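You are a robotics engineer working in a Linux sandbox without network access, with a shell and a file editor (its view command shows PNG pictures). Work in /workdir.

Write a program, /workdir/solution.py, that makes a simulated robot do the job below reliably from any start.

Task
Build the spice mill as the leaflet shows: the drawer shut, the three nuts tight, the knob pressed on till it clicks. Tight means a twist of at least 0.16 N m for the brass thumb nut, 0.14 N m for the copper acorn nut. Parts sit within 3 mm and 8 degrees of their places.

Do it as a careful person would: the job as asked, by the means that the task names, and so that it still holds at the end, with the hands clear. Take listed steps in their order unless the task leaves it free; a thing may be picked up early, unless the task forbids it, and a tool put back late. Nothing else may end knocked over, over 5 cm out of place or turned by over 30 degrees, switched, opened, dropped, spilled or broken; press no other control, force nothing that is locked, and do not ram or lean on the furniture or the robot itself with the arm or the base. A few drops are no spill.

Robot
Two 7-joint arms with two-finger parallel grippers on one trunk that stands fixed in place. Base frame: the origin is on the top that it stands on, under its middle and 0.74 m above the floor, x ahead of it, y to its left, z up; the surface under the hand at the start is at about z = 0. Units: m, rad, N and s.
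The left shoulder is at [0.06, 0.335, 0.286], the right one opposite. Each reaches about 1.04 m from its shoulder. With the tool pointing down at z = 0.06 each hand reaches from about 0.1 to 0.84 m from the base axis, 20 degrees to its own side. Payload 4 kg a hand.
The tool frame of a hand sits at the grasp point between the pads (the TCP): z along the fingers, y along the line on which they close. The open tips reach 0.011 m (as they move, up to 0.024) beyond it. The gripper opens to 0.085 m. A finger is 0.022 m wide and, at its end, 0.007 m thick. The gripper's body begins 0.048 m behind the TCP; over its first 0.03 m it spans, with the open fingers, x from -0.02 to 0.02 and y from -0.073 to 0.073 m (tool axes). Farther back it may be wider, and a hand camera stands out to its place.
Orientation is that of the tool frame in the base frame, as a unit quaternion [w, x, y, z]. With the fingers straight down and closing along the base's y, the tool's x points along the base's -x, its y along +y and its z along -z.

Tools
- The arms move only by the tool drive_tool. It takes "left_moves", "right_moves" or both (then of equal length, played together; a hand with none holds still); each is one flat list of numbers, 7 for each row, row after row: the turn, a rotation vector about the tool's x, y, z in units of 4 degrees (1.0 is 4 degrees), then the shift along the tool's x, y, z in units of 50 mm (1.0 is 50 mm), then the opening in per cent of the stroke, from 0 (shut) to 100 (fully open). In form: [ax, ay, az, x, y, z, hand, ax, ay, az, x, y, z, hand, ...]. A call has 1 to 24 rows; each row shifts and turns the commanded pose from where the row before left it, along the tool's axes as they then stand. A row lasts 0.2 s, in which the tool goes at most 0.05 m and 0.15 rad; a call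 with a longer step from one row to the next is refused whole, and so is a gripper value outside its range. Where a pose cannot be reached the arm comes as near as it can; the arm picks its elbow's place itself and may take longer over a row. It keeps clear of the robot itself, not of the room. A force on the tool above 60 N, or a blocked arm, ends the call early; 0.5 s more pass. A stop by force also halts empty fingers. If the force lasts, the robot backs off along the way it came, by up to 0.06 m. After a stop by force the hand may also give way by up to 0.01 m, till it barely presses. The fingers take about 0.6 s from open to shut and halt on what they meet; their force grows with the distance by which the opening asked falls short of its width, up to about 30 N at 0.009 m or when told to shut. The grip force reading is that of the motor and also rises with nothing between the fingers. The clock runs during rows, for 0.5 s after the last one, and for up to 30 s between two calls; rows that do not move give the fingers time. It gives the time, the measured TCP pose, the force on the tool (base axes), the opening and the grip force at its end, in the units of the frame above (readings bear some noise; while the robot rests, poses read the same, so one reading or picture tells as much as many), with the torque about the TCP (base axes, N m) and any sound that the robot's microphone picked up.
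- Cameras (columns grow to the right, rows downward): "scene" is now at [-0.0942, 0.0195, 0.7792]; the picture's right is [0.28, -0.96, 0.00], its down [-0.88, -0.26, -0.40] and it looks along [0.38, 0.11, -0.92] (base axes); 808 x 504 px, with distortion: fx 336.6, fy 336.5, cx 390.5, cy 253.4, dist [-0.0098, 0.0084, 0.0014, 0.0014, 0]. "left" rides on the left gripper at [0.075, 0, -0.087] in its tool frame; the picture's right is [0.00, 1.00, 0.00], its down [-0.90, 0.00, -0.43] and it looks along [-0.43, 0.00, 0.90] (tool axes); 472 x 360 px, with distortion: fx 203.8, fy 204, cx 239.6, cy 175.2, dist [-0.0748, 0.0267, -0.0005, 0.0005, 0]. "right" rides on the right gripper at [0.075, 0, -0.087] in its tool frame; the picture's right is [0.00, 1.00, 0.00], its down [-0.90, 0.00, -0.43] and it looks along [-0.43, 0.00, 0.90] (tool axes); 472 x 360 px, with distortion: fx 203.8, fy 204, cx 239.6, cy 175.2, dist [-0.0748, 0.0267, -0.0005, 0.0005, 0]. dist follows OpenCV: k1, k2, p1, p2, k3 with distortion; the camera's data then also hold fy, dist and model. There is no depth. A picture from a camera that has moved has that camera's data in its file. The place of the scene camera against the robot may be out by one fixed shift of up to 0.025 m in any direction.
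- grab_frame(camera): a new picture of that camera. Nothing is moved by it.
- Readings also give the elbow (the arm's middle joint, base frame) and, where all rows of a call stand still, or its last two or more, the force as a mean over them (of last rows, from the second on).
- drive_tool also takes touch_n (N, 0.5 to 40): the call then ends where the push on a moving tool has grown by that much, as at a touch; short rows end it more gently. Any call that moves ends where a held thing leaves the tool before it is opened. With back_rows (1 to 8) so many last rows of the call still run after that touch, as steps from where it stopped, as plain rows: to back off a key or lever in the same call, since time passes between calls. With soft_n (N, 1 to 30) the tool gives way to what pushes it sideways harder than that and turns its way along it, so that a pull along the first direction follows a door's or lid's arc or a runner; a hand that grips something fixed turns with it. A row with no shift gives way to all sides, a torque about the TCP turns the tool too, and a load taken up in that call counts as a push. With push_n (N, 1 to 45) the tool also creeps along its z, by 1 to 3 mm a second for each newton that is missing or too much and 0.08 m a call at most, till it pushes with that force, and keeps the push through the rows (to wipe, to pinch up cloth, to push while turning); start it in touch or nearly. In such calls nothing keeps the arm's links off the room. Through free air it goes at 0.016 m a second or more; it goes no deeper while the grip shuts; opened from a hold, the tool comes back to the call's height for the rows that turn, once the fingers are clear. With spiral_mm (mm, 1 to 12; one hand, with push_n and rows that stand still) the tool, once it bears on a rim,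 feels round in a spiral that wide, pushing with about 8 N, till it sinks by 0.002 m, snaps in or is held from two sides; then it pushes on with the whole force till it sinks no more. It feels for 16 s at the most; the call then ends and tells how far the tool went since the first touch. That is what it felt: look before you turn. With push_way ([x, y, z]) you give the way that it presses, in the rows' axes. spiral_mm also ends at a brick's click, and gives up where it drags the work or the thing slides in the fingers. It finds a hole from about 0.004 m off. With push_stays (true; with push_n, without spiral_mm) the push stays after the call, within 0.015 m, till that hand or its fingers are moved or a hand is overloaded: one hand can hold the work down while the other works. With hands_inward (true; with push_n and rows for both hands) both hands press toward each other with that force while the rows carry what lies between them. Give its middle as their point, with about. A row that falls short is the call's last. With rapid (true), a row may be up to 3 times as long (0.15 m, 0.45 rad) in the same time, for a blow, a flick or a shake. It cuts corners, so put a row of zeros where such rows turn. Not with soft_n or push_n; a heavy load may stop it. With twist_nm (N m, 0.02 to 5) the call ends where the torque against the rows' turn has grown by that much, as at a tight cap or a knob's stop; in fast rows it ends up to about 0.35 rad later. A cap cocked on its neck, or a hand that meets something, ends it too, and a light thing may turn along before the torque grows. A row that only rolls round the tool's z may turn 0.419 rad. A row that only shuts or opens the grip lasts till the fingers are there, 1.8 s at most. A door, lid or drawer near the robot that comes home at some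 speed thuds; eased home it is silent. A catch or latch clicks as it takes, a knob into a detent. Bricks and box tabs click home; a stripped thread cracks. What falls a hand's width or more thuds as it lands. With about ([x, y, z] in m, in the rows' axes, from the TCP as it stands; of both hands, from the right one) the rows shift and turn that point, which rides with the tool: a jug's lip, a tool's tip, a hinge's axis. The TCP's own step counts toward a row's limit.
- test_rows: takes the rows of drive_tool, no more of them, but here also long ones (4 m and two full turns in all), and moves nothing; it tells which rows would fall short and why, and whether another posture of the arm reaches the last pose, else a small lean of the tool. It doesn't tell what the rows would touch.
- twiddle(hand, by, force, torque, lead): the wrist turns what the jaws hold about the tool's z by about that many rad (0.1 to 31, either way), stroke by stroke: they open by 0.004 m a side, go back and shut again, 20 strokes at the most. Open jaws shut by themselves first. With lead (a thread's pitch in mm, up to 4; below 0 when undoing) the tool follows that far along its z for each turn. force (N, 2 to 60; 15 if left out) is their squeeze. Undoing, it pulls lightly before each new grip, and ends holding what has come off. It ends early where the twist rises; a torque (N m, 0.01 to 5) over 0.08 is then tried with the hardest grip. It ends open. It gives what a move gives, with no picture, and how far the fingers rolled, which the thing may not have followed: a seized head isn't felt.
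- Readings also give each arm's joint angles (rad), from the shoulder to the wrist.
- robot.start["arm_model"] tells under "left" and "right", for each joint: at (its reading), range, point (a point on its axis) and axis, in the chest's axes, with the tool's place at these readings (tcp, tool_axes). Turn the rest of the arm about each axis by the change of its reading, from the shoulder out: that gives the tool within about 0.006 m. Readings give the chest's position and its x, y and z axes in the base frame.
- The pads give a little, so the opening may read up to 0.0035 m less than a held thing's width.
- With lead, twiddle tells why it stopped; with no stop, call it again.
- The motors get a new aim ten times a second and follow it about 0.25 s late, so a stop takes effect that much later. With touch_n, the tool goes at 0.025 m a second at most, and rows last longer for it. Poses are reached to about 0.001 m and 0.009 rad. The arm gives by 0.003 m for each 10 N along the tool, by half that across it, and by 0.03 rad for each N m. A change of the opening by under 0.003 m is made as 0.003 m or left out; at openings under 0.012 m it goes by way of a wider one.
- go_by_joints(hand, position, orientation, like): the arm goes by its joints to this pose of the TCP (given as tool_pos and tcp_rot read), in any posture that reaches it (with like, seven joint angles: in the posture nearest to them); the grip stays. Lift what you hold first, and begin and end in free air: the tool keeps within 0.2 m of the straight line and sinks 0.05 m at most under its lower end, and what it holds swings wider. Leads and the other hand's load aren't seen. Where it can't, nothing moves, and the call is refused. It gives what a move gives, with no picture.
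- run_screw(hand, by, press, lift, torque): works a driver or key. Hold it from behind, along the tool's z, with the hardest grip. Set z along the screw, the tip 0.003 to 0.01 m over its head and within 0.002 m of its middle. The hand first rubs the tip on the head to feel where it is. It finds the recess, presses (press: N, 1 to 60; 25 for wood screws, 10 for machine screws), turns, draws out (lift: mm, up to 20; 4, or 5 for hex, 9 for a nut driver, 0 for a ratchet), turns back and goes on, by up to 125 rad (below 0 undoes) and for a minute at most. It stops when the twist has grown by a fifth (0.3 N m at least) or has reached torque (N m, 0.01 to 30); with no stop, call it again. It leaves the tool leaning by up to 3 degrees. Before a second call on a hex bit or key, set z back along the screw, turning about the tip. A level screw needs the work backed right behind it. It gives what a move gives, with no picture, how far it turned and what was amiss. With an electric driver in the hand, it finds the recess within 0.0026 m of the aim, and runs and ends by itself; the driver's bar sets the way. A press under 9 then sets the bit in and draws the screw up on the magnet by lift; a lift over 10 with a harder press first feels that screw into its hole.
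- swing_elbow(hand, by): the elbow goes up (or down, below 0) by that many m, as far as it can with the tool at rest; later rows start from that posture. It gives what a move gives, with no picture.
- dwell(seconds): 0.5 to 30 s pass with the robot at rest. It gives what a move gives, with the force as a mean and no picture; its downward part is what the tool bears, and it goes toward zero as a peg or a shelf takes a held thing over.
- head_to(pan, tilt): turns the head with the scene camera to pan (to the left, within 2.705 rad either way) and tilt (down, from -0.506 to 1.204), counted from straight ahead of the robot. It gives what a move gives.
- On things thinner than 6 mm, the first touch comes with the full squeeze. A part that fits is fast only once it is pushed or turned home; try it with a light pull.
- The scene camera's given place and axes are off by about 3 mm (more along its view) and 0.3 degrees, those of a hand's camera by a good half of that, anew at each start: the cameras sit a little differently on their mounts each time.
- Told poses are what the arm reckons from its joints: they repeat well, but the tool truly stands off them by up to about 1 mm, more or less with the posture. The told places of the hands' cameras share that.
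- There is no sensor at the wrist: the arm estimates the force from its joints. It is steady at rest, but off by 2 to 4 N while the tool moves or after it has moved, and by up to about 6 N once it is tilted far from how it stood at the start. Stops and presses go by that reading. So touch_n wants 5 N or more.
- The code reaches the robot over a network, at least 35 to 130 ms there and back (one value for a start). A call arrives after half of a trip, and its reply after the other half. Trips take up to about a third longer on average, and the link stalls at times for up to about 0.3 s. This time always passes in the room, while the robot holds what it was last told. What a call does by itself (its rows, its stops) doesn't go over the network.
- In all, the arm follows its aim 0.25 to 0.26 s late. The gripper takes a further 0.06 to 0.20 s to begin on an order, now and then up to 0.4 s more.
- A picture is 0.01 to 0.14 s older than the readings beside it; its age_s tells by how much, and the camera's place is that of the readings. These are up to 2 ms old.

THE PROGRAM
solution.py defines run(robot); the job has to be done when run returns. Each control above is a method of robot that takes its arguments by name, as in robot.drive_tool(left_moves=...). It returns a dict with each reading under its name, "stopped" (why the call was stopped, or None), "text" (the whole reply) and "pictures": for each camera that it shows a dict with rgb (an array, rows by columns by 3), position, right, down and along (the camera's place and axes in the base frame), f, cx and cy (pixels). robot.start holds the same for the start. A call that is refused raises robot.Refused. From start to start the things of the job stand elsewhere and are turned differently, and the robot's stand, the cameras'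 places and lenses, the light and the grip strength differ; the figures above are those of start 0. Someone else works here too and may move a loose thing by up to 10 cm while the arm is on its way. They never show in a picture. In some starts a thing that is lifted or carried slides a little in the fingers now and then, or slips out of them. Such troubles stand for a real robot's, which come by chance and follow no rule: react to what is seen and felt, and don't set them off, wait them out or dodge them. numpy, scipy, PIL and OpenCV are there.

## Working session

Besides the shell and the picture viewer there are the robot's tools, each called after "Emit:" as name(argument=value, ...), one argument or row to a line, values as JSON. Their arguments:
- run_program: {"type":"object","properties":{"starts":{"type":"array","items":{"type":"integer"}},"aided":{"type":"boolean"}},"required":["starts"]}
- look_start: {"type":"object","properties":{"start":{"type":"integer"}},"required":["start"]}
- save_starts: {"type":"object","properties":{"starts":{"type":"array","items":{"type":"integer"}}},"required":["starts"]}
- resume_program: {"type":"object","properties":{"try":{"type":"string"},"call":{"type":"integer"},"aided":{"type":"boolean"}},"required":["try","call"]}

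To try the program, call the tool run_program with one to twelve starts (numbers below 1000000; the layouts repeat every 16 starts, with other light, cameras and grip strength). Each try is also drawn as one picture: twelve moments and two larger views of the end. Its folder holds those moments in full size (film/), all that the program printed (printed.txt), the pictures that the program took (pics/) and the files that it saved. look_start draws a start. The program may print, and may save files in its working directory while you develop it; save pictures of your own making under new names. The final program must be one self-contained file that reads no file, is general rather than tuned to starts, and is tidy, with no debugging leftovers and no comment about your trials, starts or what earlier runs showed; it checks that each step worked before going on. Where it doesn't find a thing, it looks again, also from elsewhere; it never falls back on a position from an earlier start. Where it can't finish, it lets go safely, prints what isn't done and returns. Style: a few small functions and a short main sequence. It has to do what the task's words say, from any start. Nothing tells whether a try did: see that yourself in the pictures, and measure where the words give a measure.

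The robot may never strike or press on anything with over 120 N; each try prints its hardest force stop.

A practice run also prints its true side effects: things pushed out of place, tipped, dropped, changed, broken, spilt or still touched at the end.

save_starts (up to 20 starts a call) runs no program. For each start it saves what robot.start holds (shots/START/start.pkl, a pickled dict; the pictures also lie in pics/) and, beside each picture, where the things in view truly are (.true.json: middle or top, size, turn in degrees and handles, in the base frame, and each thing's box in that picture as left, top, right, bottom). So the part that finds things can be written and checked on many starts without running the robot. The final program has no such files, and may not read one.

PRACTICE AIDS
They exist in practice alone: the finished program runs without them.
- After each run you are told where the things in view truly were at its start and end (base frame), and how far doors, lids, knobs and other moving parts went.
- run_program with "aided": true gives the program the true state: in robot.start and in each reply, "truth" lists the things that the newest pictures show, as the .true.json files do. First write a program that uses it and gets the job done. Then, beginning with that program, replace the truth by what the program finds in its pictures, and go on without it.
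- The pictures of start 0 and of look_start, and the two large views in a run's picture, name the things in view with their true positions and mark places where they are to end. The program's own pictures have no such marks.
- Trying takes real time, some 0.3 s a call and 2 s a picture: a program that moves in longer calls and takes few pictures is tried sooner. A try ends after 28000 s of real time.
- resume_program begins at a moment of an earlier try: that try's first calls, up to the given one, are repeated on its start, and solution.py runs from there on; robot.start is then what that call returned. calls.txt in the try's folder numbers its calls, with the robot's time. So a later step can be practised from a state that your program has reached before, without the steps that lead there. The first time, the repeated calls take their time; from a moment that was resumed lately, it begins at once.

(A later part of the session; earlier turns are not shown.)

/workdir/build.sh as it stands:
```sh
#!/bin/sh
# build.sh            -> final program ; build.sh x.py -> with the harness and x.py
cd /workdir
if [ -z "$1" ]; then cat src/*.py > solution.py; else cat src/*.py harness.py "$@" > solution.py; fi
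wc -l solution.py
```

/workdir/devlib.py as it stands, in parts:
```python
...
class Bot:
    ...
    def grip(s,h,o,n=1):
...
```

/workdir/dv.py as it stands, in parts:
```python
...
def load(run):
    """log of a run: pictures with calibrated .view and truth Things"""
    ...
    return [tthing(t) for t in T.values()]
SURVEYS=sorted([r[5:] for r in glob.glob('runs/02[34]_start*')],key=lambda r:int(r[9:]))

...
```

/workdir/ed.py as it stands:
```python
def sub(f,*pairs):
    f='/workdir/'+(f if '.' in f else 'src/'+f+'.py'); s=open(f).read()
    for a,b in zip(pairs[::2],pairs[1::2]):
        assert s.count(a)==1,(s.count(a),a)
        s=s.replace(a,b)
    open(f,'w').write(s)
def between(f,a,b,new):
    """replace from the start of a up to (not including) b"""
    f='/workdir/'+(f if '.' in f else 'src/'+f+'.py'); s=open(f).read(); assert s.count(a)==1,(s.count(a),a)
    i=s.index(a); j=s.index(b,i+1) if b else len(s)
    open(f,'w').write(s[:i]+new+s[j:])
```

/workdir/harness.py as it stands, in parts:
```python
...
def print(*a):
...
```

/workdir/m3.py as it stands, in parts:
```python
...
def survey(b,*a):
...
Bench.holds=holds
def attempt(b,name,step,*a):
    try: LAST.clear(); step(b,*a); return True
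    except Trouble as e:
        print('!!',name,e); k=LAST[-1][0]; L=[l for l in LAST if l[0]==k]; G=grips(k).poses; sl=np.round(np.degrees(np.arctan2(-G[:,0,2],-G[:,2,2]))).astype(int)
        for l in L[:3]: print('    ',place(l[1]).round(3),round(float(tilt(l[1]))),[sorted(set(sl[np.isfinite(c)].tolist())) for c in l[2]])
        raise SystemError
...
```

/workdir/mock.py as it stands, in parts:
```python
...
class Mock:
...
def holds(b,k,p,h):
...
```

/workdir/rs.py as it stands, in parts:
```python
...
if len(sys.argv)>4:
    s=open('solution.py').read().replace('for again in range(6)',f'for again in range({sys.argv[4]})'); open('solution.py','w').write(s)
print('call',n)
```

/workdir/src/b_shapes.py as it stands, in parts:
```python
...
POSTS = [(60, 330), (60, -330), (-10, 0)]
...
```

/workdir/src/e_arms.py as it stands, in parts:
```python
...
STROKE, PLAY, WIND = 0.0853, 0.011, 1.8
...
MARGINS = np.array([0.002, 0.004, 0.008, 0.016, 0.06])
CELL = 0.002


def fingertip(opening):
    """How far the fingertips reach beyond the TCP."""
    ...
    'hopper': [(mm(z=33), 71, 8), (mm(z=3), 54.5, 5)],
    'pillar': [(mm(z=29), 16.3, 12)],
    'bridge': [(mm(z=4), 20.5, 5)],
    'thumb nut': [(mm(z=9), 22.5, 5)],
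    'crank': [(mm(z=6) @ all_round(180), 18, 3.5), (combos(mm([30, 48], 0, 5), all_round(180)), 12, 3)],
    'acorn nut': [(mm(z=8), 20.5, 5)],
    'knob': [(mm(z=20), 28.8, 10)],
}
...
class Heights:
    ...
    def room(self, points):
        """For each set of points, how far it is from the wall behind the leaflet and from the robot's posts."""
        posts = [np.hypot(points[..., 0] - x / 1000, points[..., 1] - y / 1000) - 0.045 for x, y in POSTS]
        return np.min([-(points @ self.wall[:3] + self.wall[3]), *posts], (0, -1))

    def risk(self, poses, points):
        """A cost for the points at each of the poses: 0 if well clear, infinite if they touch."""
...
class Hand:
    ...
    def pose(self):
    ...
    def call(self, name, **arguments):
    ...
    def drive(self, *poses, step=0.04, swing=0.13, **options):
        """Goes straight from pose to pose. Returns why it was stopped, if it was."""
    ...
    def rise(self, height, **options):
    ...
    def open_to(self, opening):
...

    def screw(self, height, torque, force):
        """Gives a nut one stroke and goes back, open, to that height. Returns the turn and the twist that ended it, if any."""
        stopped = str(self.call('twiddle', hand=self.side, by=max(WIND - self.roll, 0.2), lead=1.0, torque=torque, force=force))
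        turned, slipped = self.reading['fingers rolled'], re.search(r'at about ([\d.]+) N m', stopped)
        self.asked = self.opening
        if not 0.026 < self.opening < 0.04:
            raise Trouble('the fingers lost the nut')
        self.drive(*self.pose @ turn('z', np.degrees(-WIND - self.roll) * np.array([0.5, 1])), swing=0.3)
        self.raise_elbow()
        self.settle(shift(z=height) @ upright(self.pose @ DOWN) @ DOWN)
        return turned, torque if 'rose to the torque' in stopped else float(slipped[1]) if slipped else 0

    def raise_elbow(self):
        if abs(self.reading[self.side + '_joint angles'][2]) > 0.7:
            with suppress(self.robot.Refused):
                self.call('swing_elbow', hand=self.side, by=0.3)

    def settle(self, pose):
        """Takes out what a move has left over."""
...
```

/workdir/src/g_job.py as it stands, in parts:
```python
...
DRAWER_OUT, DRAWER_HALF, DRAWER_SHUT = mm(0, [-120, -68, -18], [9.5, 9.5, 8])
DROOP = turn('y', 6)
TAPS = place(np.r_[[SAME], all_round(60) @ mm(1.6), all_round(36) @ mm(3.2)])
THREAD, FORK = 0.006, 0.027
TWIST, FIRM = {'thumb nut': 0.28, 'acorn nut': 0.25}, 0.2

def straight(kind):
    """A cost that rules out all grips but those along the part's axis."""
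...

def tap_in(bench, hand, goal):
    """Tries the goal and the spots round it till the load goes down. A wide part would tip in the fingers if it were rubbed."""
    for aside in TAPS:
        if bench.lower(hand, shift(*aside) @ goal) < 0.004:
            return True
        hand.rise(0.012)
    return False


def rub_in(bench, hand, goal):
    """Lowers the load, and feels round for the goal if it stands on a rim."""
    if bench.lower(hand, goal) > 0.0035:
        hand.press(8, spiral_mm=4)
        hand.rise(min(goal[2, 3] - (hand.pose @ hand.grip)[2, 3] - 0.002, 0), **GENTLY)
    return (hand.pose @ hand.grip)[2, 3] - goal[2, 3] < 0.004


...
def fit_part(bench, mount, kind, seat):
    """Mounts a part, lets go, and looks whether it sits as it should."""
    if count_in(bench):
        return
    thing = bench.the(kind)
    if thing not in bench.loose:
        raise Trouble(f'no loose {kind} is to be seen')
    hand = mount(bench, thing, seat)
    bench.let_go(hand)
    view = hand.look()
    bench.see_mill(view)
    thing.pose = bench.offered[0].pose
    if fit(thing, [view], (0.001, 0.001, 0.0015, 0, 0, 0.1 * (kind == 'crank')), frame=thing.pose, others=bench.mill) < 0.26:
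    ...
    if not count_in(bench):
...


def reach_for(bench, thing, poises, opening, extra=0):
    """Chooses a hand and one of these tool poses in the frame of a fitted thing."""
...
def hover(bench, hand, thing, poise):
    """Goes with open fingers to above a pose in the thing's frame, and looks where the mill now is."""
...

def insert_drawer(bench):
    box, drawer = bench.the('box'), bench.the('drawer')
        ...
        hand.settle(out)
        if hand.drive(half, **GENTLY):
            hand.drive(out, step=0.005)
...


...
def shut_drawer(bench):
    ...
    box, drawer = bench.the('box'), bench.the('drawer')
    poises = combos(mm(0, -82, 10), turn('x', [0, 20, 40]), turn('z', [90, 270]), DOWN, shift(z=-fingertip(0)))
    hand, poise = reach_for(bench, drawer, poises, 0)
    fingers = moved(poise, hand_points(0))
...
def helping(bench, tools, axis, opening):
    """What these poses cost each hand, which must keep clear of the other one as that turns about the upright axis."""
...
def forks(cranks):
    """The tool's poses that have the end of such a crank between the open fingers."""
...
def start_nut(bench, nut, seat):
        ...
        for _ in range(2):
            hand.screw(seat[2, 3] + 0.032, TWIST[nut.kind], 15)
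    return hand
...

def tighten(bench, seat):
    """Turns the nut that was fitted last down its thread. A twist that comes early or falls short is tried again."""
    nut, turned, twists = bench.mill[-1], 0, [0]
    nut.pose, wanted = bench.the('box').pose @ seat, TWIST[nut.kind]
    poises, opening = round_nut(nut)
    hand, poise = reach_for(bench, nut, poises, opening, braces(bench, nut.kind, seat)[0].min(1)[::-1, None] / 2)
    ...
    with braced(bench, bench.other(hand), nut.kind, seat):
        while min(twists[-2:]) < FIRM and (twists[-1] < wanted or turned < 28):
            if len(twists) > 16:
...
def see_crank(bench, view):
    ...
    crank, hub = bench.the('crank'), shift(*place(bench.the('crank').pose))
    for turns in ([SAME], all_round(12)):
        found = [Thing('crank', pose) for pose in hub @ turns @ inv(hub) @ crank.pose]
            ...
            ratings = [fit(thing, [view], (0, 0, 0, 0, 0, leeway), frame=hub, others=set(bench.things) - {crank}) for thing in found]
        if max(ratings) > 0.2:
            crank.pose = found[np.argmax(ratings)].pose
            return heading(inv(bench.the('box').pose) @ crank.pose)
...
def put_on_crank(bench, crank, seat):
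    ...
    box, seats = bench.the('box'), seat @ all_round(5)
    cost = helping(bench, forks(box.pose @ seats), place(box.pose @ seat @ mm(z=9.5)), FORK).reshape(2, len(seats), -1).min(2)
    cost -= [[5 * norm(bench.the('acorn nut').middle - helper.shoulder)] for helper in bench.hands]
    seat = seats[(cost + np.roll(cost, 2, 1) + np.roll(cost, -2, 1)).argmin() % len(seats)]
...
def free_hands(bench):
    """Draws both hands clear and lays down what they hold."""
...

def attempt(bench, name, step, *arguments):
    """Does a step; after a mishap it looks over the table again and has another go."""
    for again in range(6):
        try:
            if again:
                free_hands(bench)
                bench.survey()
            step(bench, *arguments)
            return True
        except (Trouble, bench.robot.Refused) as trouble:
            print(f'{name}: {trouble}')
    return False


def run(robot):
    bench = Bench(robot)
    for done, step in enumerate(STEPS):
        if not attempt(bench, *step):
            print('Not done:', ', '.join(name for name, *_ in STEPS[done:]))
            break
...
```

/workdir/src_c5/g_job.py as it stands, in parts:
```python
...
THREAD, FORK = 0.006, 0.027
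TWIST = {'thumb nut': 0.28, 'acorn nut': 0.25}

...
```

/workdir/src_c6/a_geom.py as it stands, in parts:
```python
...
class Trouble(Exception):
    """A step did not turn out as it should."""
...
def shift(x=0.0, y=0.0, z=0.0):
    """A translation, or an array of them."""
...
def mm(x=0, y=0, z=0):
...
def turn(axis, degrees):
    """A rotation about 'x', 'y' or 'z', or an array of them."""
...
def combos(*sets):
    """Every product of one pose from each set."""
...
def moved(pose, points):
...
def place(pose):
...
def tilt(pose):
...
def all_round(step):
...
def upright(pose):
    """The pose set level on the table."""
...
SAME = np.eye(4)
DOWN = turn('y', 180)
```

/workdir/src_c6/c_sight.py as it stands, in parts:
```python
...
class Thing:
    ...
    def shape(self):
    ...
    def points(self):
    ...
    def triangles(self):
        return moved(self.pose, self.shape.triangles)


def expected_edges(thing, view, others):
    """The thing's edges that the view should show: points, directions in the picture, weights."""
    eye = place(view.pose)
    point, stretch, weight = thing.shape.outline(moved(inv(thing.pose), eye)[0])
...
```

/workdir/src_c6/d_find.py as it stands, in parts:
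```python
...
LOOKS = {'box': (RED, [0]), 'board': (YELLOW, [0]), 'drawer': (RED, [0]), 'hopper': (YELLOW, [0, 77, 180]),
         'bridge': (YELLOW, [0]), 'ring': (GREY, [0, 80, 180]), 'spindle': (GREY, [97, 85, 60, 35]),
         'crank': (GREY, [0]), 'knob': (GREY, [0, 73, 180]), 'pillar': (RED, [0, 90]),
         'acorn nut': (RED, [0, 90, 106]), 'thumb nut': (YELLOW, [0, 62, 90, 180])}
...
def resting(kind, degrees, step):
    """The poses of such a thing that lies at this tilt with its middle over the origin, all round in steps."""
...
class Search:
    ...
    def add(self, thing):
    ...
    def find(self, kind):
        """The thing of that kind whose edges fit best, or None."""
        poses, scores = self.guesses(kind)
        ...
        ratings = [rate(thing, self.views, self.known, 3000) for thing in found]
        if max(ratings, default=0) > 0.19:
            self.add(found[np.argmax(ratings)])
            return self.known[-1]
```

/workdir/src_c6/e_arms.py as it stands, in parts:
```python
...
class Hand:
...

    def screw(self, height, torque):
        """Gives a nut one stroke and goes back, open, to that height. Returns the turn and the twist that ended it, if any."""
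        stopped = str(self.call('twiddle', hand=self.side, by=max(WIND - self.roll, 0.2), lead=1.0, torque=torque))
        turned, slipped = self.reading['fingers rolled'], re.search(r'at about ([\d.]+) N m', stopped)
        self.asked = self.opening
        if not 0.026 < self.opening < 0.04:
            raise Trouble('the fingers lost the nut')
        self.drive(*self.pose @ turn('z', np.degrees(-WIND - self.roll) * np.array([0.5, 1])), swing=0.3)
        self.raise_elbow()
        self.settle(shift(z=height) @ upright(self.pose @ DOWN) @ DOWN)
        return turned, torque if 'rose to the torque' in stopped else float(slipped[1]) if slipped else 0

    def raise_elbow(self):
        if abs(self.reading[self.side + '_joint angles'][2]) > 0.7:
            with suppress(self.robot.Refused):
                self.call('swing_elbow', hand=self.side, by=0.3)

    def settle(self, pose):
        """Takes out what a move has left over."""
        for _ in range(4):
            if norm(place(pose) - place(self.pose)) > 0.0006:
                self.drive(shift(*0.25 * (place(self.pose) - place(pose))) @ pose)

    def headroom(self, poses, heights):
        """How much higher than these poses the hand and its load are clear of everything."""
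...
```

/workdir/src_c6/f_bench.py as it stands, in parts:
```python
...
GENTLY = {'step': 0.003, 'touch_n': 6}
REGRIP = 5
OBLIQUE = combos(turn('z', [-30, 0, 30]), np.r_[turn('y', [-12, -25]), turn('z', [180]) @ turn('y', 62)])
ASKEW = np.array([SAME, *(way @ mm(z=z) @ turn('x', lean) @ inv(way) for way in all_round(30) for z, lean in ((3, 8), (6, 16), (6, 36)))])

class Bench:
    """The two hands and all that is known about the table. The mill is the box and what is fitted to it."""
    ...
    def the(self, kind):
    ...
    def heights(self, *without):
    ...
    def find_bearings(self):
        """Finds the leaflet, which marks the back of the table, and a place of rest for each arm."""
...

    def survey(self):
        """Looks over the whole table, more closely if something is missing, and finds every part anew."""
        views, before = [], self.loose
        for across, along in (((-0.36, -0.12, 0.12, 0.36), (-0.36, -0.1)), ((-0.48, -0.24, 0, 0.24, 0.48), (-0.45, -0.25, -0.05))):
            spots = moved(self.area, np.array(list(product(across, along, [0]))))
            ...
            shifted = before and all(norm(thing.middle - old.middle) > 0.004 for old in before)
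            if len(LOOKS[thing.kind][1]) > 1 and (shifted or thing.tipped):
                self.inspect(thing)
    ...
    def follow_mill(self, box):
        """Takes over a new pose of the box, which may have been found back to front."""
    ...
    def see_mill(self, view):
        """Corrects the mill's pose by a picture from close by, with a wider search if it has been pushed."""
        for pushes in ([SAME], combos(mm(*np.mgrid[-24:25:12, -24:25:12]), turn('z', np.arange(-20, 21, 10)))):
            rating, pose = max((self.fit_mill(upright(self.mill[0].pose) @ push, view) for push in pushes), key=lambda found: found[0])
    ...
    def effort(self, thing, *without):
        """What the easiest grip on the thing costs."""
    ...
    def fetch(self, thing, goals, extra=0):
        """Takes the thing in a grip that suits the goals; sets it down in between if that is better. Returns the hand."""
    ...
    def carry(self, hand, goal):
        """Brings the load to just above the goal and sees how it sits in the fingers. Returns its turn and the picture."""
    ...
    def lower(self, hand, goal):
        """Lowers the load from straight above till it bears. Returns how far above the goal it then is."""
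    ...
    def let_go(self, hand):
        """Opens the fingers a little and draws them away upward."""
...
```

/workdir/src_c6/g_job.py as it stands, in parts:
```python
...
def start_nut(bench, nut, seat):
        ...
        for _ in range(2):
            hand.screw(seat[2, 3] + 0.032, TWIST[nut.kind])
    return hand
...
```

```bash
cd /workdir
cat > p2.py <<'E'
from ed import *
between('e_arms','    def screw(','    def raise_elbow','''    def screw(self, height, torque):
        """Gives a nut one stroke and goes back, open, to that height. Returns the turn, and whether a twist ended it."""
        stopped = self.call('twiddle', hand=self.side, by=max(WIND - self.roll, 0.2), lead=1.0, torque=torque)
        turned, self.asked = self.reading['fingers rolled'], self.opening
        if not 0.026 < self.opening < 0.04:
            raise Trouble('the fingers lost the nut')
        self.wind_back(height)
        return turned, bool(stopped)

    def try_nut(self, height, torque):
        """Whether a nut holds against that twist, in the hardest grip."""
        opening = self.asked
        self.open_to(0)
        stopped = self.drive(self.pose @ turn('z', 45), swing=0.12, twist_nm=torque)
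        self.open_to(opening)
        self.wind_back(height)
        return bool(stopped)

    def wind_back(self, height):
        self.drive(*self.pose @ turn('z', np.degrees(-WIND - self.roll) * np.array([0.5, 1])), swing=0.3)
        self.raise_elbow()
        self.settle(shift(z=height) @ upright(self.pose @ DOWN) @ DOWN)

''')
sub('g_job','TWIST[nut.kind], 15)','TWIST[nut.kind])',
 "TWIST, FIRM = {'thumb nut': 0.28, 'acorn nut': 0.25}, 0.2","TWIST = {'thumb nut': 0.28, 'acorn nut': 0.25}")
between('g_job','def tighten(','    poises, opening = round_nut','''def tighten(bench, seat):
    """Turns the nut that was fitted last down its thread, till it twice holds against more twist than is asked."""
    nut, turned = bench.mill[-1], 0
    nut.pose, twist = bench.the('box').pose @ seat, TWIST[nut.kind]
''')
between('g_job','        while min(twists','    bench.let_go(hand)\n\n\ndef see_crank','''        height = (nut.pose @ poise)[2, 3]
        for _ in range(16):
            stroke, stopped = hand.screw(height, twist)
            turned += stroke
            if (stopped or turned > 32) and all(hand.try_nut(height, 0.7 * twist) for _ in range(2)):
                break
        else:
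            raise Trouble(f'the {nut.kind} did not come tight')
''')
between('g_job','def tap_in','def rub_in','''def tap_in(bench, hand, goal):
    """Tries the goal and the spots round it till the load goes down. A wide part would tip in the fingers if it were rubbed."""
    for aside in TAPS:
        if bench.lower(hand, shift(*aside) @ goal) < 0.004:
            return True
        hand.rise(0.018)
        if hand.load.kind == 'ring':  # even a tap can tip it; the rim to one side sets it level again
            bench.lower(hand, shift(*0.0055 * hand.pose[:3, 1]) @ goal)
            hand.rise(0.014)
    return False


''')
sub('g_job','if hand.drive(half, **GENTLY):','if hand.drive(half, step=0.003, touch_n=10):',
 '''    for turns in ([SAME], all_round(12)):''','''    for turns, least in (([SAME], 0.2), (all_round(12), 0.13)):''',
 '''        if max(ratings) > 0.2:
            crank''','''        if max(ratings) > least:
            crank''')
between('g_job','def attempt','def run','''def attempt(bench, name, step, *arguments):
    """Does a step; after a mishap it looks over the table again and has another go, in another way if there is one."""
    for hand in bench.hands:
        hand.misses = []
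    for again in range(7):
        try:
            if again:
                free_hands(bench)
                bench.survey(closely=again > 2)
            step(bench, *arguments)
            return True
        except (Trouble, bench.robot.Refused) as trouble:
            print(f'{name}: {trouble}')
            for hand in bench.hands:
                hand.misses += [] if hand.parked else [hand.aim]
    return False


''')
sub('f_bench','''    def survey(self):''','''    def survey(self, closely=False):''',
 '''        for across, along in (((-0.36, -0.12, 0.12, 0.36), (-0.36, -0.1)), ((-0.48, -0.24, 0, 0.24, 0.48), (-0.45, -0.25, -0.05))):''',
 '''        for across, along in SURVEYS[::-1] if closely else SURVEYS:''',
 '''REGRIP = 5
''','''REGRIP = 5
SURVEYS = [((-0.36, -0.12, 0.12, 0.36), (-0.36, -0.1)), ((-0.48, -0.24, 0, 0.24, 0.48), (-0.45, -0.25, -0.05))]
''',
 '''            if len(LOOKS[thing.kind][1]) > 1 and (shifted or thing.tipped):''','''            if len(LOOKS[thing.kind][1]) > 1 and (shifted or tilt(thing.pose) > 25):''',
 '''        """Corrects the mill's pose by a picture from close by, with a wider search if it has been pushed."""
''','''        """Corrects the mill's pose by a picture that shows enough of it, with a wider search if it has been pushed."""
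        if sum(part.shown([view], self.things) for part in self.mill) < 200:
            return
''')
sub('c_sight','''        return moved(self.pose, self.shape.triangles)
''','''        return moved(self.pose, self.shape.triangles)

    def shown(self, views, others):
        """How many pixels of its edges the views should show."""
        return sum(expected_edges(self, view, others)[2].sum() for view in views)
''')
sub('d_find','''        if max(ratings, default=0) > 0.19:
            self.add(found[np.argmax(ratings)])''','''        in_sight = [thing.shown(self.views, self.known) / (thing.shown(self.views, []) + 1) for thing in found]
        if max(ratings, default=0) > 0.19:
            self.add(found[np.argmax(ratings * np.sqrt(in_sight))])''',
 '''"""The thing of that kind whose edges fit best, or None."""''','''"""The thing of that kind whose edges fit best, or None. One that would be largely hidden counts less."""''')
sub('e_arms',"""    'pillar': [(mm(z=29), 16.3, 12)],""","""    'pillar': [(mm(z=29), 16.3, 12), (mm(z=20.5), 16.3, 5), (mm(z=20.5) @ ENDWAYS, 41, 5)],""",
 "[(mm(z=9), 22.5, 5)]","[(mm(z=9), 22.5, 5), (mm(z=7.6) @ ENDWAYS, 15.2, 3)]",
 "[(mm(z=8), 20.5, 5)]","[(mm(z=8), 20.5, 5), (mm(z=12) @ ENDWAYS, 24, 3)]",
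 "[(mm(z=20), 28.8, 10)]","[(mm(z=20), 28.8, 10), (mm(z=15.6) @ ENDWAYS, 31.2, 3)]",
 "CELL = 0.002\n","CELL = 0.002\nENDWAYS = turn('x', [90, 270])\n")
E
python p2.py; grep -n "\bre\b" src/*.py; sed -i 's/^SURVEYS=/SURV=/' dv.py; sed -i 's/range(6)/range(7)/' rs.py; cat mk.sh; cat m3.py | head -70
```

```text
src/a_geom.py:7:import re
(python mock.py 0 1 2 3 4 5 6 7 > o1.txt 2>&1 &  python mock.py 8 9 10 11 12 13 14 15 > o2.txt 2>&1; wait); cat o1.txt o2.txt | cut -c1-330
import dv
from dv import *
import traceback
class Mock:
    class Refused(Exception): pass
    def __init__(s,n):
        s.start=pickle.load(open(f'shots/{n}/start.pkl','rb')); s.T={h:rpose(s.start,h) for h in('left','right')}; s.w={'left':.0853,'right':.0853}; s.width=0; s.t=0
        T={}
        for m in(n,n+16):
          for c in('scene','left','right'):
            for t in json.load(open(f'shots/{m}/pics/000_{c}.true.json'))['things']:
                if not any(k[0]==t['name'] and norm(np.subtract(k[1],t['centre']))<.02 for k in T): T[t['name'],tuple(t['centre'])]=t
        s.things=[tthing(t) for t in T.values()]
        for r in SURVEYS:
            if int(r[9:])==n: s.things=[Thing(*a) for a in pickle.load(open(f'runs/{r}/T.pkl','rb'))]
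        for t in s.things:
            if t.shape.round: t.pose=rolled_level(t.pose)
    def rep(s,stopped=None):
        d=dict(stopped=stopped,text='heard: snap' if getattr(s,'pn',0)==22 else '',time=s.t)
        for h,T in s.T.items(): d[h+'_tool_pos']=place(T); d[h+'_tcp_rot']=np.roll(Rotation.from_matrix(T[:3,:3]).as_quat(),1); d[h+'_opening']=s.w[h]; d[h+'_ft_force']=[0,0,0]
        return d
    def drive_tool(s,**k):
        s.pn=k.get('push_n')
        for h in s.T:
            for r in np.reshape(k.get(h+'_moves',[]),(-1,7)):
                s.T[h]=s.T[h]@motion(np.r_[r[3:6]*.05,np.radians(r[:3]*4)]); s.t+=.2
                if r[6]>0: s.w[h]=r[6]*.000853
                elif s.w[h]>s.width+.005: s.w[h]=s.width
                if k.get('push_n')==4: s.T[h][2,3]-=.0004
        s.t+=.6; return s.rep()
    def go_by_joints(s,hand,position,orientation,like):
        s.T[hand]=rpose({'a_tool_pos':position,'a_tcp_rot':orientation},'a'); s.t+=6; return s.rep()
    def twiddle(s,hand,**k): s.T[hand][2,3]-=.006; s.w[hand]=.03; s.t+=150; return {**s.rep('rose to the torque'),'fingers rolled':30}
dv.align=lambda *a,**k:(SAME,.4)
Hand.look=lambda s:None
dv.find_leaflet=lambda v:[t for t in R.things if t.kind=='leaflet'][0]
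def survey(b,*a):
    if not b.loose and not b.mill: b.loose=[t for t in R.things if t.kind!='leaflet']
Bench.inspect=lambda *a:0; Bench.survey=survey; dv.STEPS[1]=('s',survey); dv.find_front=lambda *a:0; Hand.clicked=0
_pick=Bench.pick
def pick(b,t,c,tools):
    R.width=grips(t.kind).widths[c.argmin()%c.shape[1]]; h=_pick(b,t,c,tools); print(f"{t.kind[:4]}:{h.side[0]}{c.min():.0f}"+(f"/{180-tilt(h.pose):.0f}°" if tilt(h.pose)<179 else ''),end=' ',flush=True); return h
Bench.pick=pick
_lg=Bench.let_go
def lg(b,h,*a): R.width=0; return _lg(b,h,*a)
Bench.let_go=lg
_holds=Bench.holds; LAST=[]
def holds(b,k,p,h):
    r=_holds(b,k,p,h); LAST.append((k,p,r[0])); return r
Bench.holds=holds
def attempt(b,name,step,*a):
    try: LAST.clear(); step(b,*a); return True
    except Trouble as e:
        print('!!',name,e); k=LAST[-1][0]; L=[l for l in LAST if l[0]==k]; G=grips(k).poses; sl=np.round(np.degrees(np.arctan2(-G[:,0,2],-G[:,2,2]))).astype(int)
        for l in L[:3]: print('    ',place(l[1]).round(3),round(float(tilt(l[1]))),[sorted(set(sl[np.isfinite(c)].tolist())) for c in l[2]])
        raise SystemError
dv.attempt=attempt

_pd=Bench.put_down
def pd(b,h,s): _pd(b,h,s); print(f'->{tilt(s):.0f}',end=' ')
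Bench.put_down=pd
rng=np.random.default_rng(int(sys.argv[1]))
SE={'thumb nut':mm(50,0,127),'acorn nut':mm(z=158),'pillar':mm(50,0,72),'knob':mm(72,0,155),'ring':mm(z=60),'hopper':mm(z=75)}
for kind,deg in [('thumb nut',62),('thumb nut',180),('thumb nut',90),('acorn nut',106),('acorn nut',90),('pillar',90),('knob',73),('knob',180),('ring',180),('ring',80),('hopper',180),('hopper',77)]:
  print(kind,deg,end=': ')
  for k in range(3):
    R=Mock(5); b=Bench(R); b.find_bearings(); b.mill=[Thing('box',shift(.42,0)@turn('z',rng.uniform(0,360)))]
    while 1:
        xy=rng.uniform((.25,-.3),(.55,.3))
        if norm(xy-(.42,0))>.13 and (inv(b.area)@shift(*xy))[1,3]<-.06: break
```

```bash
cd /workdir && sed -i '/^import re$/d' src/a_geom.py && cat mock.py
```

```text
import dv
from dv import *
import traceback
HH={}
class Mock:
    class Refused(Exception): pass
    def __init__(s,n):
        s.start=pickle.load(open(f'shots/{n}/start.pkl','rb')); s.T={h:rpose(s.start,h) for h in('left','right')}; HH.update({h:Hand(s,h) for h in('left','right')}); s.w={'left':.0853,'right':.0853}; s.width=0; s.t=0
        T={}
        for m in(n,n+16):
          for c in('scene','left','right'):
            for t in json.load(open(f'shots/{m}/pics/000_{c}.true.json'))['things']:
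                if not any(k[0]==t['name'] and norm(np.subtract(k[1],t['centre']))<.02 for k in T): T[t['name'],tuple(t['centre'])]=t
        s.things=[tthing(t) for t in T.values()]
        for r in SURVEYS:
            if int(r[9:])==n: s.things=[Thing(*a) for a in pickle.load(open(f'runs/{r}/T.pkl','rb'))]
        for t in s.things:
            if t.shape.round: t.pose=rolled_level(t.pose)
    def rep(s,stopped=None):
        d=dict(stopped=stopped,text='heard: snap' if getattr(s,'pn',0)==22 else '',time=s.t)
        for h,T in s.T.items(): d[h+'_tool_pos']=place(T); d[h+'_tcp_rot']=np.roll(Rotation.from_matrix(T[:3,:3]).as_quat(),1); d[h+'_opening']=s.w[h]; d[h+'_ft_force']=[0,0,0]; d[h+'_joint angles']=[0]*6+[HH[h].sign*HH[h].joints(T)[5]]
        return d
    def drive_tool(s,**k):
        s.pn=k.get('push_n')
        for h in s.T:
            for r in np.reshape(k.get(h+'_moves',[]),(-1,7)):
                s.T[h]=s.T[h]@motion(np.r_[r[3:6]*.05,np.radians(r[:3]*4)]); s.t+=.2
                if r[6]>0: s.w[h]=r[6]*.000853
                elif s.w[h]>s.width+.005: s.w[h]=s.width
                if k.get('push_n')==4: s.T[h][2,3]-=.0004
        s.t+=.6; return s.rep()
    def go_by_joints(s,hand,position,orientation,like):
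        s.T[hand]=rpose({'a_tool_pos':position,'a_tcp_rot':orientation},'a'); s.t+=6; return s.rep()
    def twiddle(s,hand,**k): s.w[hand]=.03; s.t+=50; return {**s.rep('rose to the torque'),'fingers rolled':30}
dv.align=lambda *a,**k:(SAME,.4)
dv.see_drawer=lambda *a:0
Hand.look=lambda s:None
dv.find_leaflet=lambda v:[t for t in R.things if t.kind=='leaflet'][0]
def survey(b,*a):
    if not b.loose and not b.mill: b.loose=[t for t in R.things if t.kind!='leaflet']
Bench.inspect=lambda *a:0; Bench.survey=survey; dv.STEPS[1]=('s',survey); dv.find_front=lambda *a:0; Hand.clicked=0
_pick=Bench.pick
def pick(b,t,c,tools):
    R.width=grips(t.kind).widths[c.argmin()%c.shape[1]]; h=_pick(b,t,c,tools); print(f"{t.kind[:4]}:{h.side[0]}{c.min():.0f}"+(f"/{180-tilt(h.pose):.0f}°" if tilt(h.pose)<179 else ''),end=' ',flush=True); return h
Bench.pick=pick
_lg=Bench.let_go
def lg(b,h,*a): R.width=0; return _lg(b,h,*a)
Bench.let_go=lg
_holds=Bench.holds; LAST=[]
def holds(b,k,p,h):
    r=_holds(b,k,p,h); LAST.append((k,p,r[0])); return r
Bench.holds=holds
def attempt(b,name,step,*a):
    try: LAST.clear(); step(b,*a); return True
    except Trouble as e:
        print('!!',name,e); k=LAST[-1][0]; L=[l for l in LAST if l[0]==k]; G=grips(k).poses; sl=np.round(np.degrees(np.arctan2(-G[:,0,2],-G[:,2,2]))).astype(int)
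        for l in L[:3]: print('    ',place(l[1]).round(3),round(float(tilt(l[1]))),[sorted(set(sl[np.isfinite(c)].tolist())) for c in l[2]])
        raise SystemError
dv.attempt=attempt
for n in map(int,sys.argv[1:]):
    R=Mock(n); t0=time.time(); print(n,len(R.things),end=': ')
    try: run(R)
    except SystemError: pass
    except Exception: print(traceback.format_exc()[-500:]); break
    print(f'sim {R.t:.0f} cpu {time.time()-t0:.0f}',flush=True)
```

```bash
cd /workdir && sed -i 's/in SURVEYS/in SURV/; s/s.t+=.6; return s.rep()/s.t+=.6; return s.rep(k.get("twist_nm"))/; s/^dv.see_drawer=.*/dv.see_drawer=lambda *a:0; Thing.shown=lambda *a:999/; s/^for n in map(int,sys.argv\[1:\]):/for n in map(int,sys.argv[1:] if __name__=="__main__" else []):/' mock.py && sh mk.sh && cat > m4.py <<'E'
"""drop test: parts lying round the mill"""
import mock
from mock import *
_pd=Bench.put_down
def pd(b,h,s): _pd(b,h,s); print(f'>{tilt(s):.0f}',end=' ')
Bench.put_down=pd
rng=np.random.default_rng(int(sys.argv[1]))
SE={'spindle':mm(z=46),'ring':mm(z=60),'hopper':mm(z=75),'pillar':mm(50,0,72),'bridge':mm(z=113),'thumb nut':mm(50,0,127),'crank':mm(z=142.5),'acorn nut':mm(z=158),'knob':mm(72,0,155)}
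for kind,deg in eval(sys.argv[2]):
  for k in range(int(sys.argv[3])):
    R=mock.R=Mock(5); b=Bench(R); b.find_bearings(); B=shift(rng.uniform(.3,.48),rng.uniform(-.1,.1))@turn('z',rng.uniform(0,360))
    b.mill=[Thing('box',B),Thing('drawer',B@DRAWER_SHUT)]+[Thing(a,B@SE[a]) for a in list(SE)[:list(SE).index(kind)]]
    while 1:
        t=Thing(kind,B@shift(*rng.uniform(-.15,.15,2))@turn('z',rng.uniform(0,360))@resting(kind,deg,360)[0])
        x,y,_=moved(inv(B),t.points).T; gap=np.maximum(abs(x)-.066,abs(y+.008*(abs(x)<.01))-.057-.008*(abs(x)<.01)).min()
        if 0<gap<.03: break
    b.loose=[t]; print(kind,deg,f'gap {gap*1000:.0f}',end=': '); t0=time.time()
    try:
        h=b.fetch(t,[B@SE[kind]],straight(kind) if kind in('thumb nut','acorn nut','knob','crank') else 0); b.carry(h,B@SE[kind]); print('ok',round(time.time()-t0))
    except Trouble as e: print('!!',e)
E
(timeout 500 python m4.py 1 "[('pillar',90),('thumb nut',62),('thumb nut',0),('bridge',0),('spindle',97)]" 6 > o1.txt 2>&1 & timeout 500 python m4.py 2 "[('acorn nut',106),('knob',73),('ring',0),('crank',0),('hopper',0)]" 6 > o2.txt 2>&1; wait); cat o1.txt o2.txt | cut -c1-150
```

```text
0 15: box:r0 draw:r8/15° draw:r2 spin:l15/9° spin:l7/52° ring:l7/30° hopp:l4/15° pill:r3 pill:l3 brid:r3/15° thum:r9/15° thum:r2 thum:l2 cran:l1 acor:r8 acor:l3 knob:r0 sim 1524 cpu 32
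1 15: hopp:l0 box:l0 draw:r1 spin:l6/25° ring:l7/30° hopp:l3 pill:r3 pill:l3 brid:r3/15° thum:r2 thum:l2 cran:r8 cran:r0 acor:r12/30° acor:r3 knob:l0 sim 1472 cpu 26
2 15: box:r0 draw:l2 spin:l18/16° spin:r7/22° ring:r7/30° hopp:l4/15° pill:r3 pill:r3/15° brid:r3/15° thum:r2 thum:l2 cran:l1 acor:r3 knob:l0 sim 1409 cpu 24
3 15: spin:l4/16° ring:r0 brid:r1 box:r0 draw:r1 spin:r8/22° ring:r7/30° hopp:r3 pill:l3 pill:l3 brid:r3 thum:l2 thum:l2 cran:r1 acor:r3 knob:l7/15° knob:l0 sim 1500 cpu 26
4 15: spin:r5/21° acor:r0 box:l0 draw:r1 spin:l8/37° ring:r7/30° hopp:l3 pill:r4/15° pill:r4/15° brid:r3/15° thum:l7 thum:r2 thum:r2 cran:l1 acor:l3 knob:l5 knob:r0 sim 1560 cpu 28
5 15: box:r0 draw:l2 spin:r18/16° spin:l8/37° ring:l7/30° hopp:r3 pill:r3 pill:r3 brid:l3/15° thum:l2 thum:r2 cran:l1 acor:l8 acor:r3 knob:r0 sim 1419 cpu 25
6 15: spin:l2/2° brid:r0 box:l0 draw:l1 spin:l9/22° ring:r7/30° hopp:l3 pill:r3 pill:l3 brid:r5/15° thum:r3 thum:l2 cran:l1 !! acorn nut on the acorn nut cannot be gripped where it lies
     [ 0.472 -0.263  0.   ] 0 [[-45, -30, -15, 15, 30, 45, 60], [-45, -30, -15, 0, 15, 30, 45, 60, 75]]
     [ 0.472 -0.263  0.   ] 0 [[-45, -30, -15, 15, 30, 45, 60], [-45, -30, -15, 0, 15, 30, 45, 60, 75]]
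     [ 0.3   -0.08   0.152] 0 [[-75, -60, -45, -30, -15, 0, 15, 30, 45, 60, 75], [-105, -90, -75, -60, -45, -30, -15, 15, 30, 45, 60, 105]]
sim 1081 cpu 20
7 15: spin:l3/7° brid:r0 cran:r0 box:r0 draw:l1 spin:l7/22° ring:l7/30° hopp:l4/15° pill:l3 pill:l5/15° brid:r3 thum:r3 thum:r2 cran:r1 acor:r3 knob:r0 sim 1390 cpu 30
8 15: box:r2/15° draw:l8/15° draw:r1 spin:r8/22° ring:l7/30° hopp:l3 pill:l3 pill:r3 brid:r3/15° thum:r2 thum:l2 cran:r1 acor:l3 knob:r7/15° knob:r0 sim 1499 cpu 25
9 15: thum:r0 box:r0 draw:l1 spin:r11/23° ring:r7/30° hopp:r3 pill:r3 pill:r3 brid:r3/15° thum:r3 thum:r2 cran:r1 acor:l8 acor:r3 knob:r0 sim 1331 cpu 23
10 15: hopp:r0 draw:l2 spin:l7/52° ring:l7/30° hopp:r3 pill:l3 pill:r3 brid:r3/15° thum:l2 thum:r8/15° thum:r2 cran:r6 cran:l0 !! acorn nut on the acorn nut cannot be gripped where it lies
     [ 0.474 -0.203  0.   ] 0 [[-45, -30, -15, 0, 15, 30, 45, 60], [-45, -30, -15, 0, 15, 30, 45, 60, 75]]
     [ 0.474 -0.203  0.   ] 0 [[-45, -30, -15, 0, 15, 30, 45, 60], [-45, -30, -15, 0, 15, 30, 45, 60, 75]]
     [ 0.328 -0.093  0.152] 0 [[-75, -60, -45, -30, -15, 0, 15, 30, 45, 60, 75], [-105, -90, -75, -60, -45, -30, -15, 15, 30, 45, 60]]
sim 1047 cpu 21
11 15: draw:r1 spin:r7/35° ring:r5/30° hopp:r2/15° pill:r3 pill:r3 brid:l3/15° thum:l13/45° thum:r2 thum:r8/15° thum:l2 cran:r1 acor:l3 knob:r1 sim 1372 cpu 26
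12 15: spin:r3/16° thum:r0 box:l0 draw:r2 spin:r9/40° ring:l7/30° hopp:l3 pill:l4/15° pill:l4/15° brid:l3/15° thum:r2 thum:r3 cran:r0 acor:l8 acor:r3 knob:r1 sim 1435 cpu 24
13 15: pill:l0 box:r0 draw:r3 spin:l7/30° ring:l7/30° hopp:l3 pill:l3 pill:r3 brid:l3/15° thum:r2 thum:l2 cran:r2 acor:l8 acor:r3 knob:l0 sim 1481 cpu 29
14 15: spin:r5/30° box:r0 draw:l2 spin:r7/52° ring:l7/30° hopp:r3 pill:r3 pill:l3 brid:l4/15° thum:r2 thum:l2 cran:r1 acor:r9/15° acor:r3 knob:r7/15° knob:r0 sim 1518 cpu 29
15 15: cran:l0 box:r0 draw:l2 spin:r10/54° ring:l7/30° hopp:l5/15° pill:r4/15° pill:l3 brid:r3/15° thum:r2 thum:l2 cran:l6 cran:r1 !! acorn nut on the acorn nut cannot be gripped where it lies
     [ 0.473  0.044 -0.   ] 0 [[-45, -30, -15, 0, 15, 30, 45, 60, 75], [-45, -30, -15, 0, 15, 30, 45, 60]]
     [ 0.473  0.044 -0.   ] 0 [[-45, -30, -15, 0, 15, 30, 45, 60, 75], [-45, -30, -15, 0, 15, 30, 45, 60]]
     [0.34  0.12  0.152] 0 [[-105, -90, -75, -60, -45, -30, -15, 15, 30, 45, 60], [-75, -60, -45, -30, -15, 0, 15, 30, 45, 60, 75]]
sim 1061 cpu 22
Still running in the background as job /tmp/bash_jobs.1000/3a10e67aab30 (pid 8004).
```

```bash
cd /workdir && sleep 200; cat o1.txt o2.txt | cut -c1-150
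```

```text
pillar 90 gap 18: pill:l18/15° >85 pill:l8/56° ok 62
pillar 90 gap 15: pill:l19/15° >85 pill:l9/71° ok 60
pillar 90 gap 6: pill:l19 >85 pill:r8/42° ok 55
pillar 90 gap 23: pill:l15/45° >10 pill:l3 ok 33
pillar 90 gap 24: !! the pillar cannot be gripped where it lies
pillar 90 gap 10: pill:r11/30° ok 28
thumb nut 62 gap 23: thum:r12/2° >20 thum:l0 ok 15
thumb nut 62 gap 2: !! the thumb nut cannot be gripped where it lies
thumb nut 62 gap 4: !! the thumb nut cannot be gripped where it lies
thumb nut 62 gap 17: thum:r15/28° >20 thum:l0 ok 14
thumb nut 62 gap 24: thum:r5/62° ok 1
thumb nut 62 gap 19: thum:r9/32° >20 thum:l0 ok 12
thumb nut 0 gap 16: !! the thumb nut cannot be gripped where it lies
thumb nut 0 gap 5: thum:r10/15° >0 thum:r0 ok 3
thumb nut 0 gap 29: thum:l1 ok 1
thumb nut 0 gap 4: !! the thumb nut cannot be gripped where it lies
thumb nut 0 gap 8: thum:r8/15° >0 thum:l0 ok 3
thumb nut 0 gap 20: !! the thumb nut cannot be gripped where it lies
bridge 0 gap 26: brid:r3 ok 0
bridge 0 gap 11: brid:l3 ok 0
bridge 0 gap 15: brid:r3 ok 0
bridge 0 gap 11: brid:l3 ok 0
bridge 0 gap 12: brid:l4 ok 0
bridge 0 gap 1: !! the bridge cannot be gripped where it lies
spindle 97 gap 13: spin:l14/17° ok 6
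spindle 97 gap 11: spin:r18/17° >97 spin:r7/52° ok 12
spindle 97 gap 1: spin:l8/22° ok 6
spindle 97 gap 27: !! the spindle cannot be gripped where it lies
spindle 97 gap 23: spin:l9/22° ok 6
spindle 97 gap 11: spin:r18/17° >97 spin:r7/52° ok 11
acorn nut 106 gap 27: acor:l42/14° >85 acor:r10/40° >20 acor:l0 ok 22
acorn nut 106 gap 24: acor:r39/16° >85 acor:r11/25° >20 acor:r0 ok 20
acorn nut 106 gap 21: acor:l42/14° >85 acor:r10/40° >20 acor:r0 ok 21
acorn nut 106 gap 29: acor:l13/46° >20 acor:l0 ok 11
acorn nut 106 gap 9: acor:r42/14° >85 acor:l14/5° >20 acor:l0 ok 25
acorn nut 106 gap 13: acor:r40/14° >85 acor:l10/40° >20 acor:l0 ok 23
knob 73 gap 15: knob:l40/17° >85 knob:r10/25° >10 knob:l0 ok 23
knob 73 gap 8: knob:l15/15° >10 knob:r0 ok 11
knob 73 gap 24: knob:r11/44° >10 knob:r0 ok 12
knob 73 gap 4: knob:l9/43° >10 knob:r0 ok 13
knob 73 gap 11: knob:r41/17° >85 knob:l11/25° >10 knob:l0 ok 22
knob 73 gap 22: knob:l6/73° ok 10
ring 0 gap 3: !! the ring cannot be gripped where it lies
ring 0 gap 21: ring:r7/30° ok 1
ring 0 gap 7: ring:l6/15° ok 1
ring 0 gap 11: ring:l6/15° ok 1
ring 0 gap 26: ring:l7/30° ok 1
ring 0 gap 2: ring:l8/30° ok 1
crank 0 gap 26: cran:l0 ok 0
crank 0 gap 14: cran:l1 ok 0
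crank 0 gap 23: cran:r8 >0 cran:l1 ok 1
crank 0 gap 23: cran:r9/15° >0 cran:r0 ok 1
crank 0 gap 13: !! the crank cannot be gripped where it lies
crank 0 gap 14: cran:l10/15° >0 cran:l0 ok 1
hopper 0 gap 26: hopp:l3/15° ok 1
hopper 0 gap 9: hopp:r3/15° ok 1
hopper 0 gap 10: hopp:r3/15° ok 1
hopper 0 gap 14: hopp:l3/15° ok 0
hopper 0 gap 16: hopp:r3 ok 1
hopper 0 gap 13: hopp:l3/15° ok 0
```

```bash
cd /workdir && cat > p3.py <<'E'
from ed import *
sub('e_arms','''        posts = [np.hypot(points[..., 0] - x / 1000, points[..., 1] - y / 1000) - 0.045 for x, y in POSTS]
''','''        x, y, z = np.moveaxis(points, -1, 0)
        posts = [np.maximum(np.hypot(x - a / 1000, y - b / 1000) - 0.045, z - 0.4) for a, b in POSTS]
''')
sub('g_job','''    cost -= [[5 * norm(''','''    cost += (bench.holds('acorn nut', nut, bench.heights())[0] + straight('acorn nut')).min(1)[::-1, None]
    cost -= [[5 * norm(''',
'''    cost = helping(bench, forks(box.pose @ seats), place(box.pose @ seat @ mm(z=9.5)), FORK)''','''    nut = box.pose @ seat @ mm(z=9.5)
    cost = helping(bench, forks(box.pose @ seats), place(nut), FORK)''')
E
python p3.py; sed -i "s/    except Trouble as e: print('!!',e)/    except Trouble as e: print('!!',e,(place(inv(B)@shift(*t.middle))*1000).round(),round(heading(inv(B)@t.pose)),t.middle[:2],place(inv(b.area)@t.pose)[:2],b.effort(t))/; s/if 0<gap<.03: break/if 0<gap<.03 and place(inv(b.area)@shift(*t.middle))[1]<-.03: break/" m4.py; (timeout 550 python m4.py 1 "[('thumb nut',0),('bridge',0),('ring',0),('crank',0)]" 25 > o1.txt 2>&1 & timeout 550 python mock.py 6 10 15 > o2.txt 2>&1; wait); grep -c ok o1.txt; grep -v ok o1.txt; cat o2.txt | cut -c1-250
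```

```text
88
thumb nut 0 gap 4: !! the thumb nut cannot be gripped where it lies [ 28. -72.   8.] -58 [0.2983 0.0824] [ 0.1159 -0.2453] inf
thumb nut 0 gap 4: !! the thumb nut cannot be gripped where it lies [ 30. -72.   8.] 95 [ 0.4028 -0.0189] [ 0.1979 -0.1251] inf
bridge 0 gap 3: !! the bridge cannot be gripped where it lies [-88.  18.   4.] -80 [0.4399 0.1818] [-0.0062 -0.1227] inf
bridge 0 gap 0: !! the bridge cannot be gripped where it lies [88. 53.  4.] 152 [0.4854 0.1752] [-0.0075 -0.0768] inf
bridge 0 gap 3: !! the bridge cannot be gripped where it lies [87.  1.  4.] 81 [ 0.4476 -0.0678] [ 0.2384 -0.0725] inf
bridge 0 gap 15: !! the bridge cannot be gripped where it lies [ 96. -49.   4.] -112 [ 0.4805 -0.0617] [ 0.2268 -0.0412] inf
bridge 0 gap 20: !! the bridge cannot be gripped where it lies [ 4. 87.  4.] -1 [ 0.2939 -0.0749] [ 0.2717 -0.2227] inf
bridge 0 gap 12: !! the bridge cannot be gripped where it lies [40. 96.  4.] -24 [0.4961 0.1678] [-0.002  -0.0649] inf
bridge 0 gap 1: !! the bridge cannot be gripped where it lies [-77. -62.   4.] -15 [0.256  0.1303] [ 0.076  -0.2952] inf
bridge 0 gap 10: !! the bridge cannot be gripped where it lies [-107.   29.    4.] -65 [0.5054 0.053 ] [ 0.1095 -0.0362] inf
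bridge 0 gap 1: !! the bridge cannot be gripped where it lies [-87. -23.   4.] -101 [0.3704 0.0307] [ 0.1545 -0.1655] inf
crank 0 gap 1: !! the crank cannot be gripped where it lies [ 30. -83.  12.] 2 [0.36   0.0957] [ 0.1003 -0.1516] inf
6 15: spin:l2/2° brid:r0 box:l0 draw:l1 spin:l9/22° ring:r7/30° hopp:l3 pill:r3/15° pill:l3 brid:r3 thum:r3 thum:r2 cran:l1 acor:r3 knob:l0 sim 1494 cpu 25
10 15: hopp:r0 draw:l2 spin:l7/52° ring:l7/30° hopp:r3 pill:l3 pill:r3 brid:r3/15° thum:l2 thum:r8/15° thum:r2 cran:r1 acor:r3 knob:l0 sim 1422 cpu 25
15 15: cran:l0 box:r0 draw:l2 spin:r10/54° ring:l7/30° hopp:l5/15° pill:r4/15° pill:l3 brid:r3/15° thum:r2 thum:l2 cran:l1 acor:l3 knob:l7/15° knob:r0 sim 1462 cpu 26
```

```bash
cd /workdir && cat > p4.py <<'E'
from ed import *
sub('g_job','''    hand = mount(bench, thing, seat)
''','''    if bench.effort(thing) > bench.effort(thing, *bench.mill) + 30:
        shove_mill(bench, thing)
    hand = mount(bench, thing, seat)
''',
'''def insert_drawer(bench):''','''def shove_mill(bench, thing):
    """Pushes the mill away from a part that has fallen too close to it for the fingers."""
    box, sides = bench.the('box'), all_round(90) @ mm(0, [-80, -90, -80, -90], 60)
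    ways = shift(*0.05 * (box.pose @ sides)[:, :3, 1].T)
    risks = bench.heights(*bench.mill).risk(mm(z=3) @ ways @ box.pose, box.shape.points)
    best = np.argmin(np.minimum(risks, 9) - 100 * norm(place(ways @ box.pose) - thing.middle, axis=1))
    hand, poise = reach_for(bench, box, sides[best] @ PUSHING[-2:], 0)
    hover(bench, hand, box, poise)
    hand.open_to(0)
    hand.drive(box.pose @ poise, shift(*1.3 * place(ways[best])) @ box.pose @ poise, step=0.004, touch_n=15)
    hand.drive(box.pose @ poise, step=0.015)
    bench.follow_mill(Thing('box', ways[best] @ box.pose))
    hover(bench, hand, box, poise)


def insert_drawer(bench):''',
'''    poises = combos(mm(0, -82, 10), turn('x', [0, 20, 40]), turn('z', [90, 270]), DOWN, shift(z=-fingertip(0)))
    hand, poise = reach_for(bench, drawer, poises, 0)''','''    hand, poise = reach_for(bench, drawer, mm(0, -82, 10) @ PUSHING, 0)''',
'''DROOP = turn''','''PUSHING = combos(turn('x', [0, 20, 40]), turn('z', [90, 270]), DOWN, shift(z=-fingertip(0)))
DROOP = turn''')
E
python p4.py; timeout 300 python mock.py 3 | cut -c1-250; ./build.sh /dev/null
```

```text
3 15: spin:l4/16° ring:r0 brid:r1 box:r0 draw:r1 spin:r8/22° ring:r7/30° hopp:r3 pill:l3 pill:l3 brid:r3 thum:l2 thum:l2 cran:r1 acor:r3 knob:l7/15° knob:l0 sim 1500 cpu 36
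1610 solution.py
```

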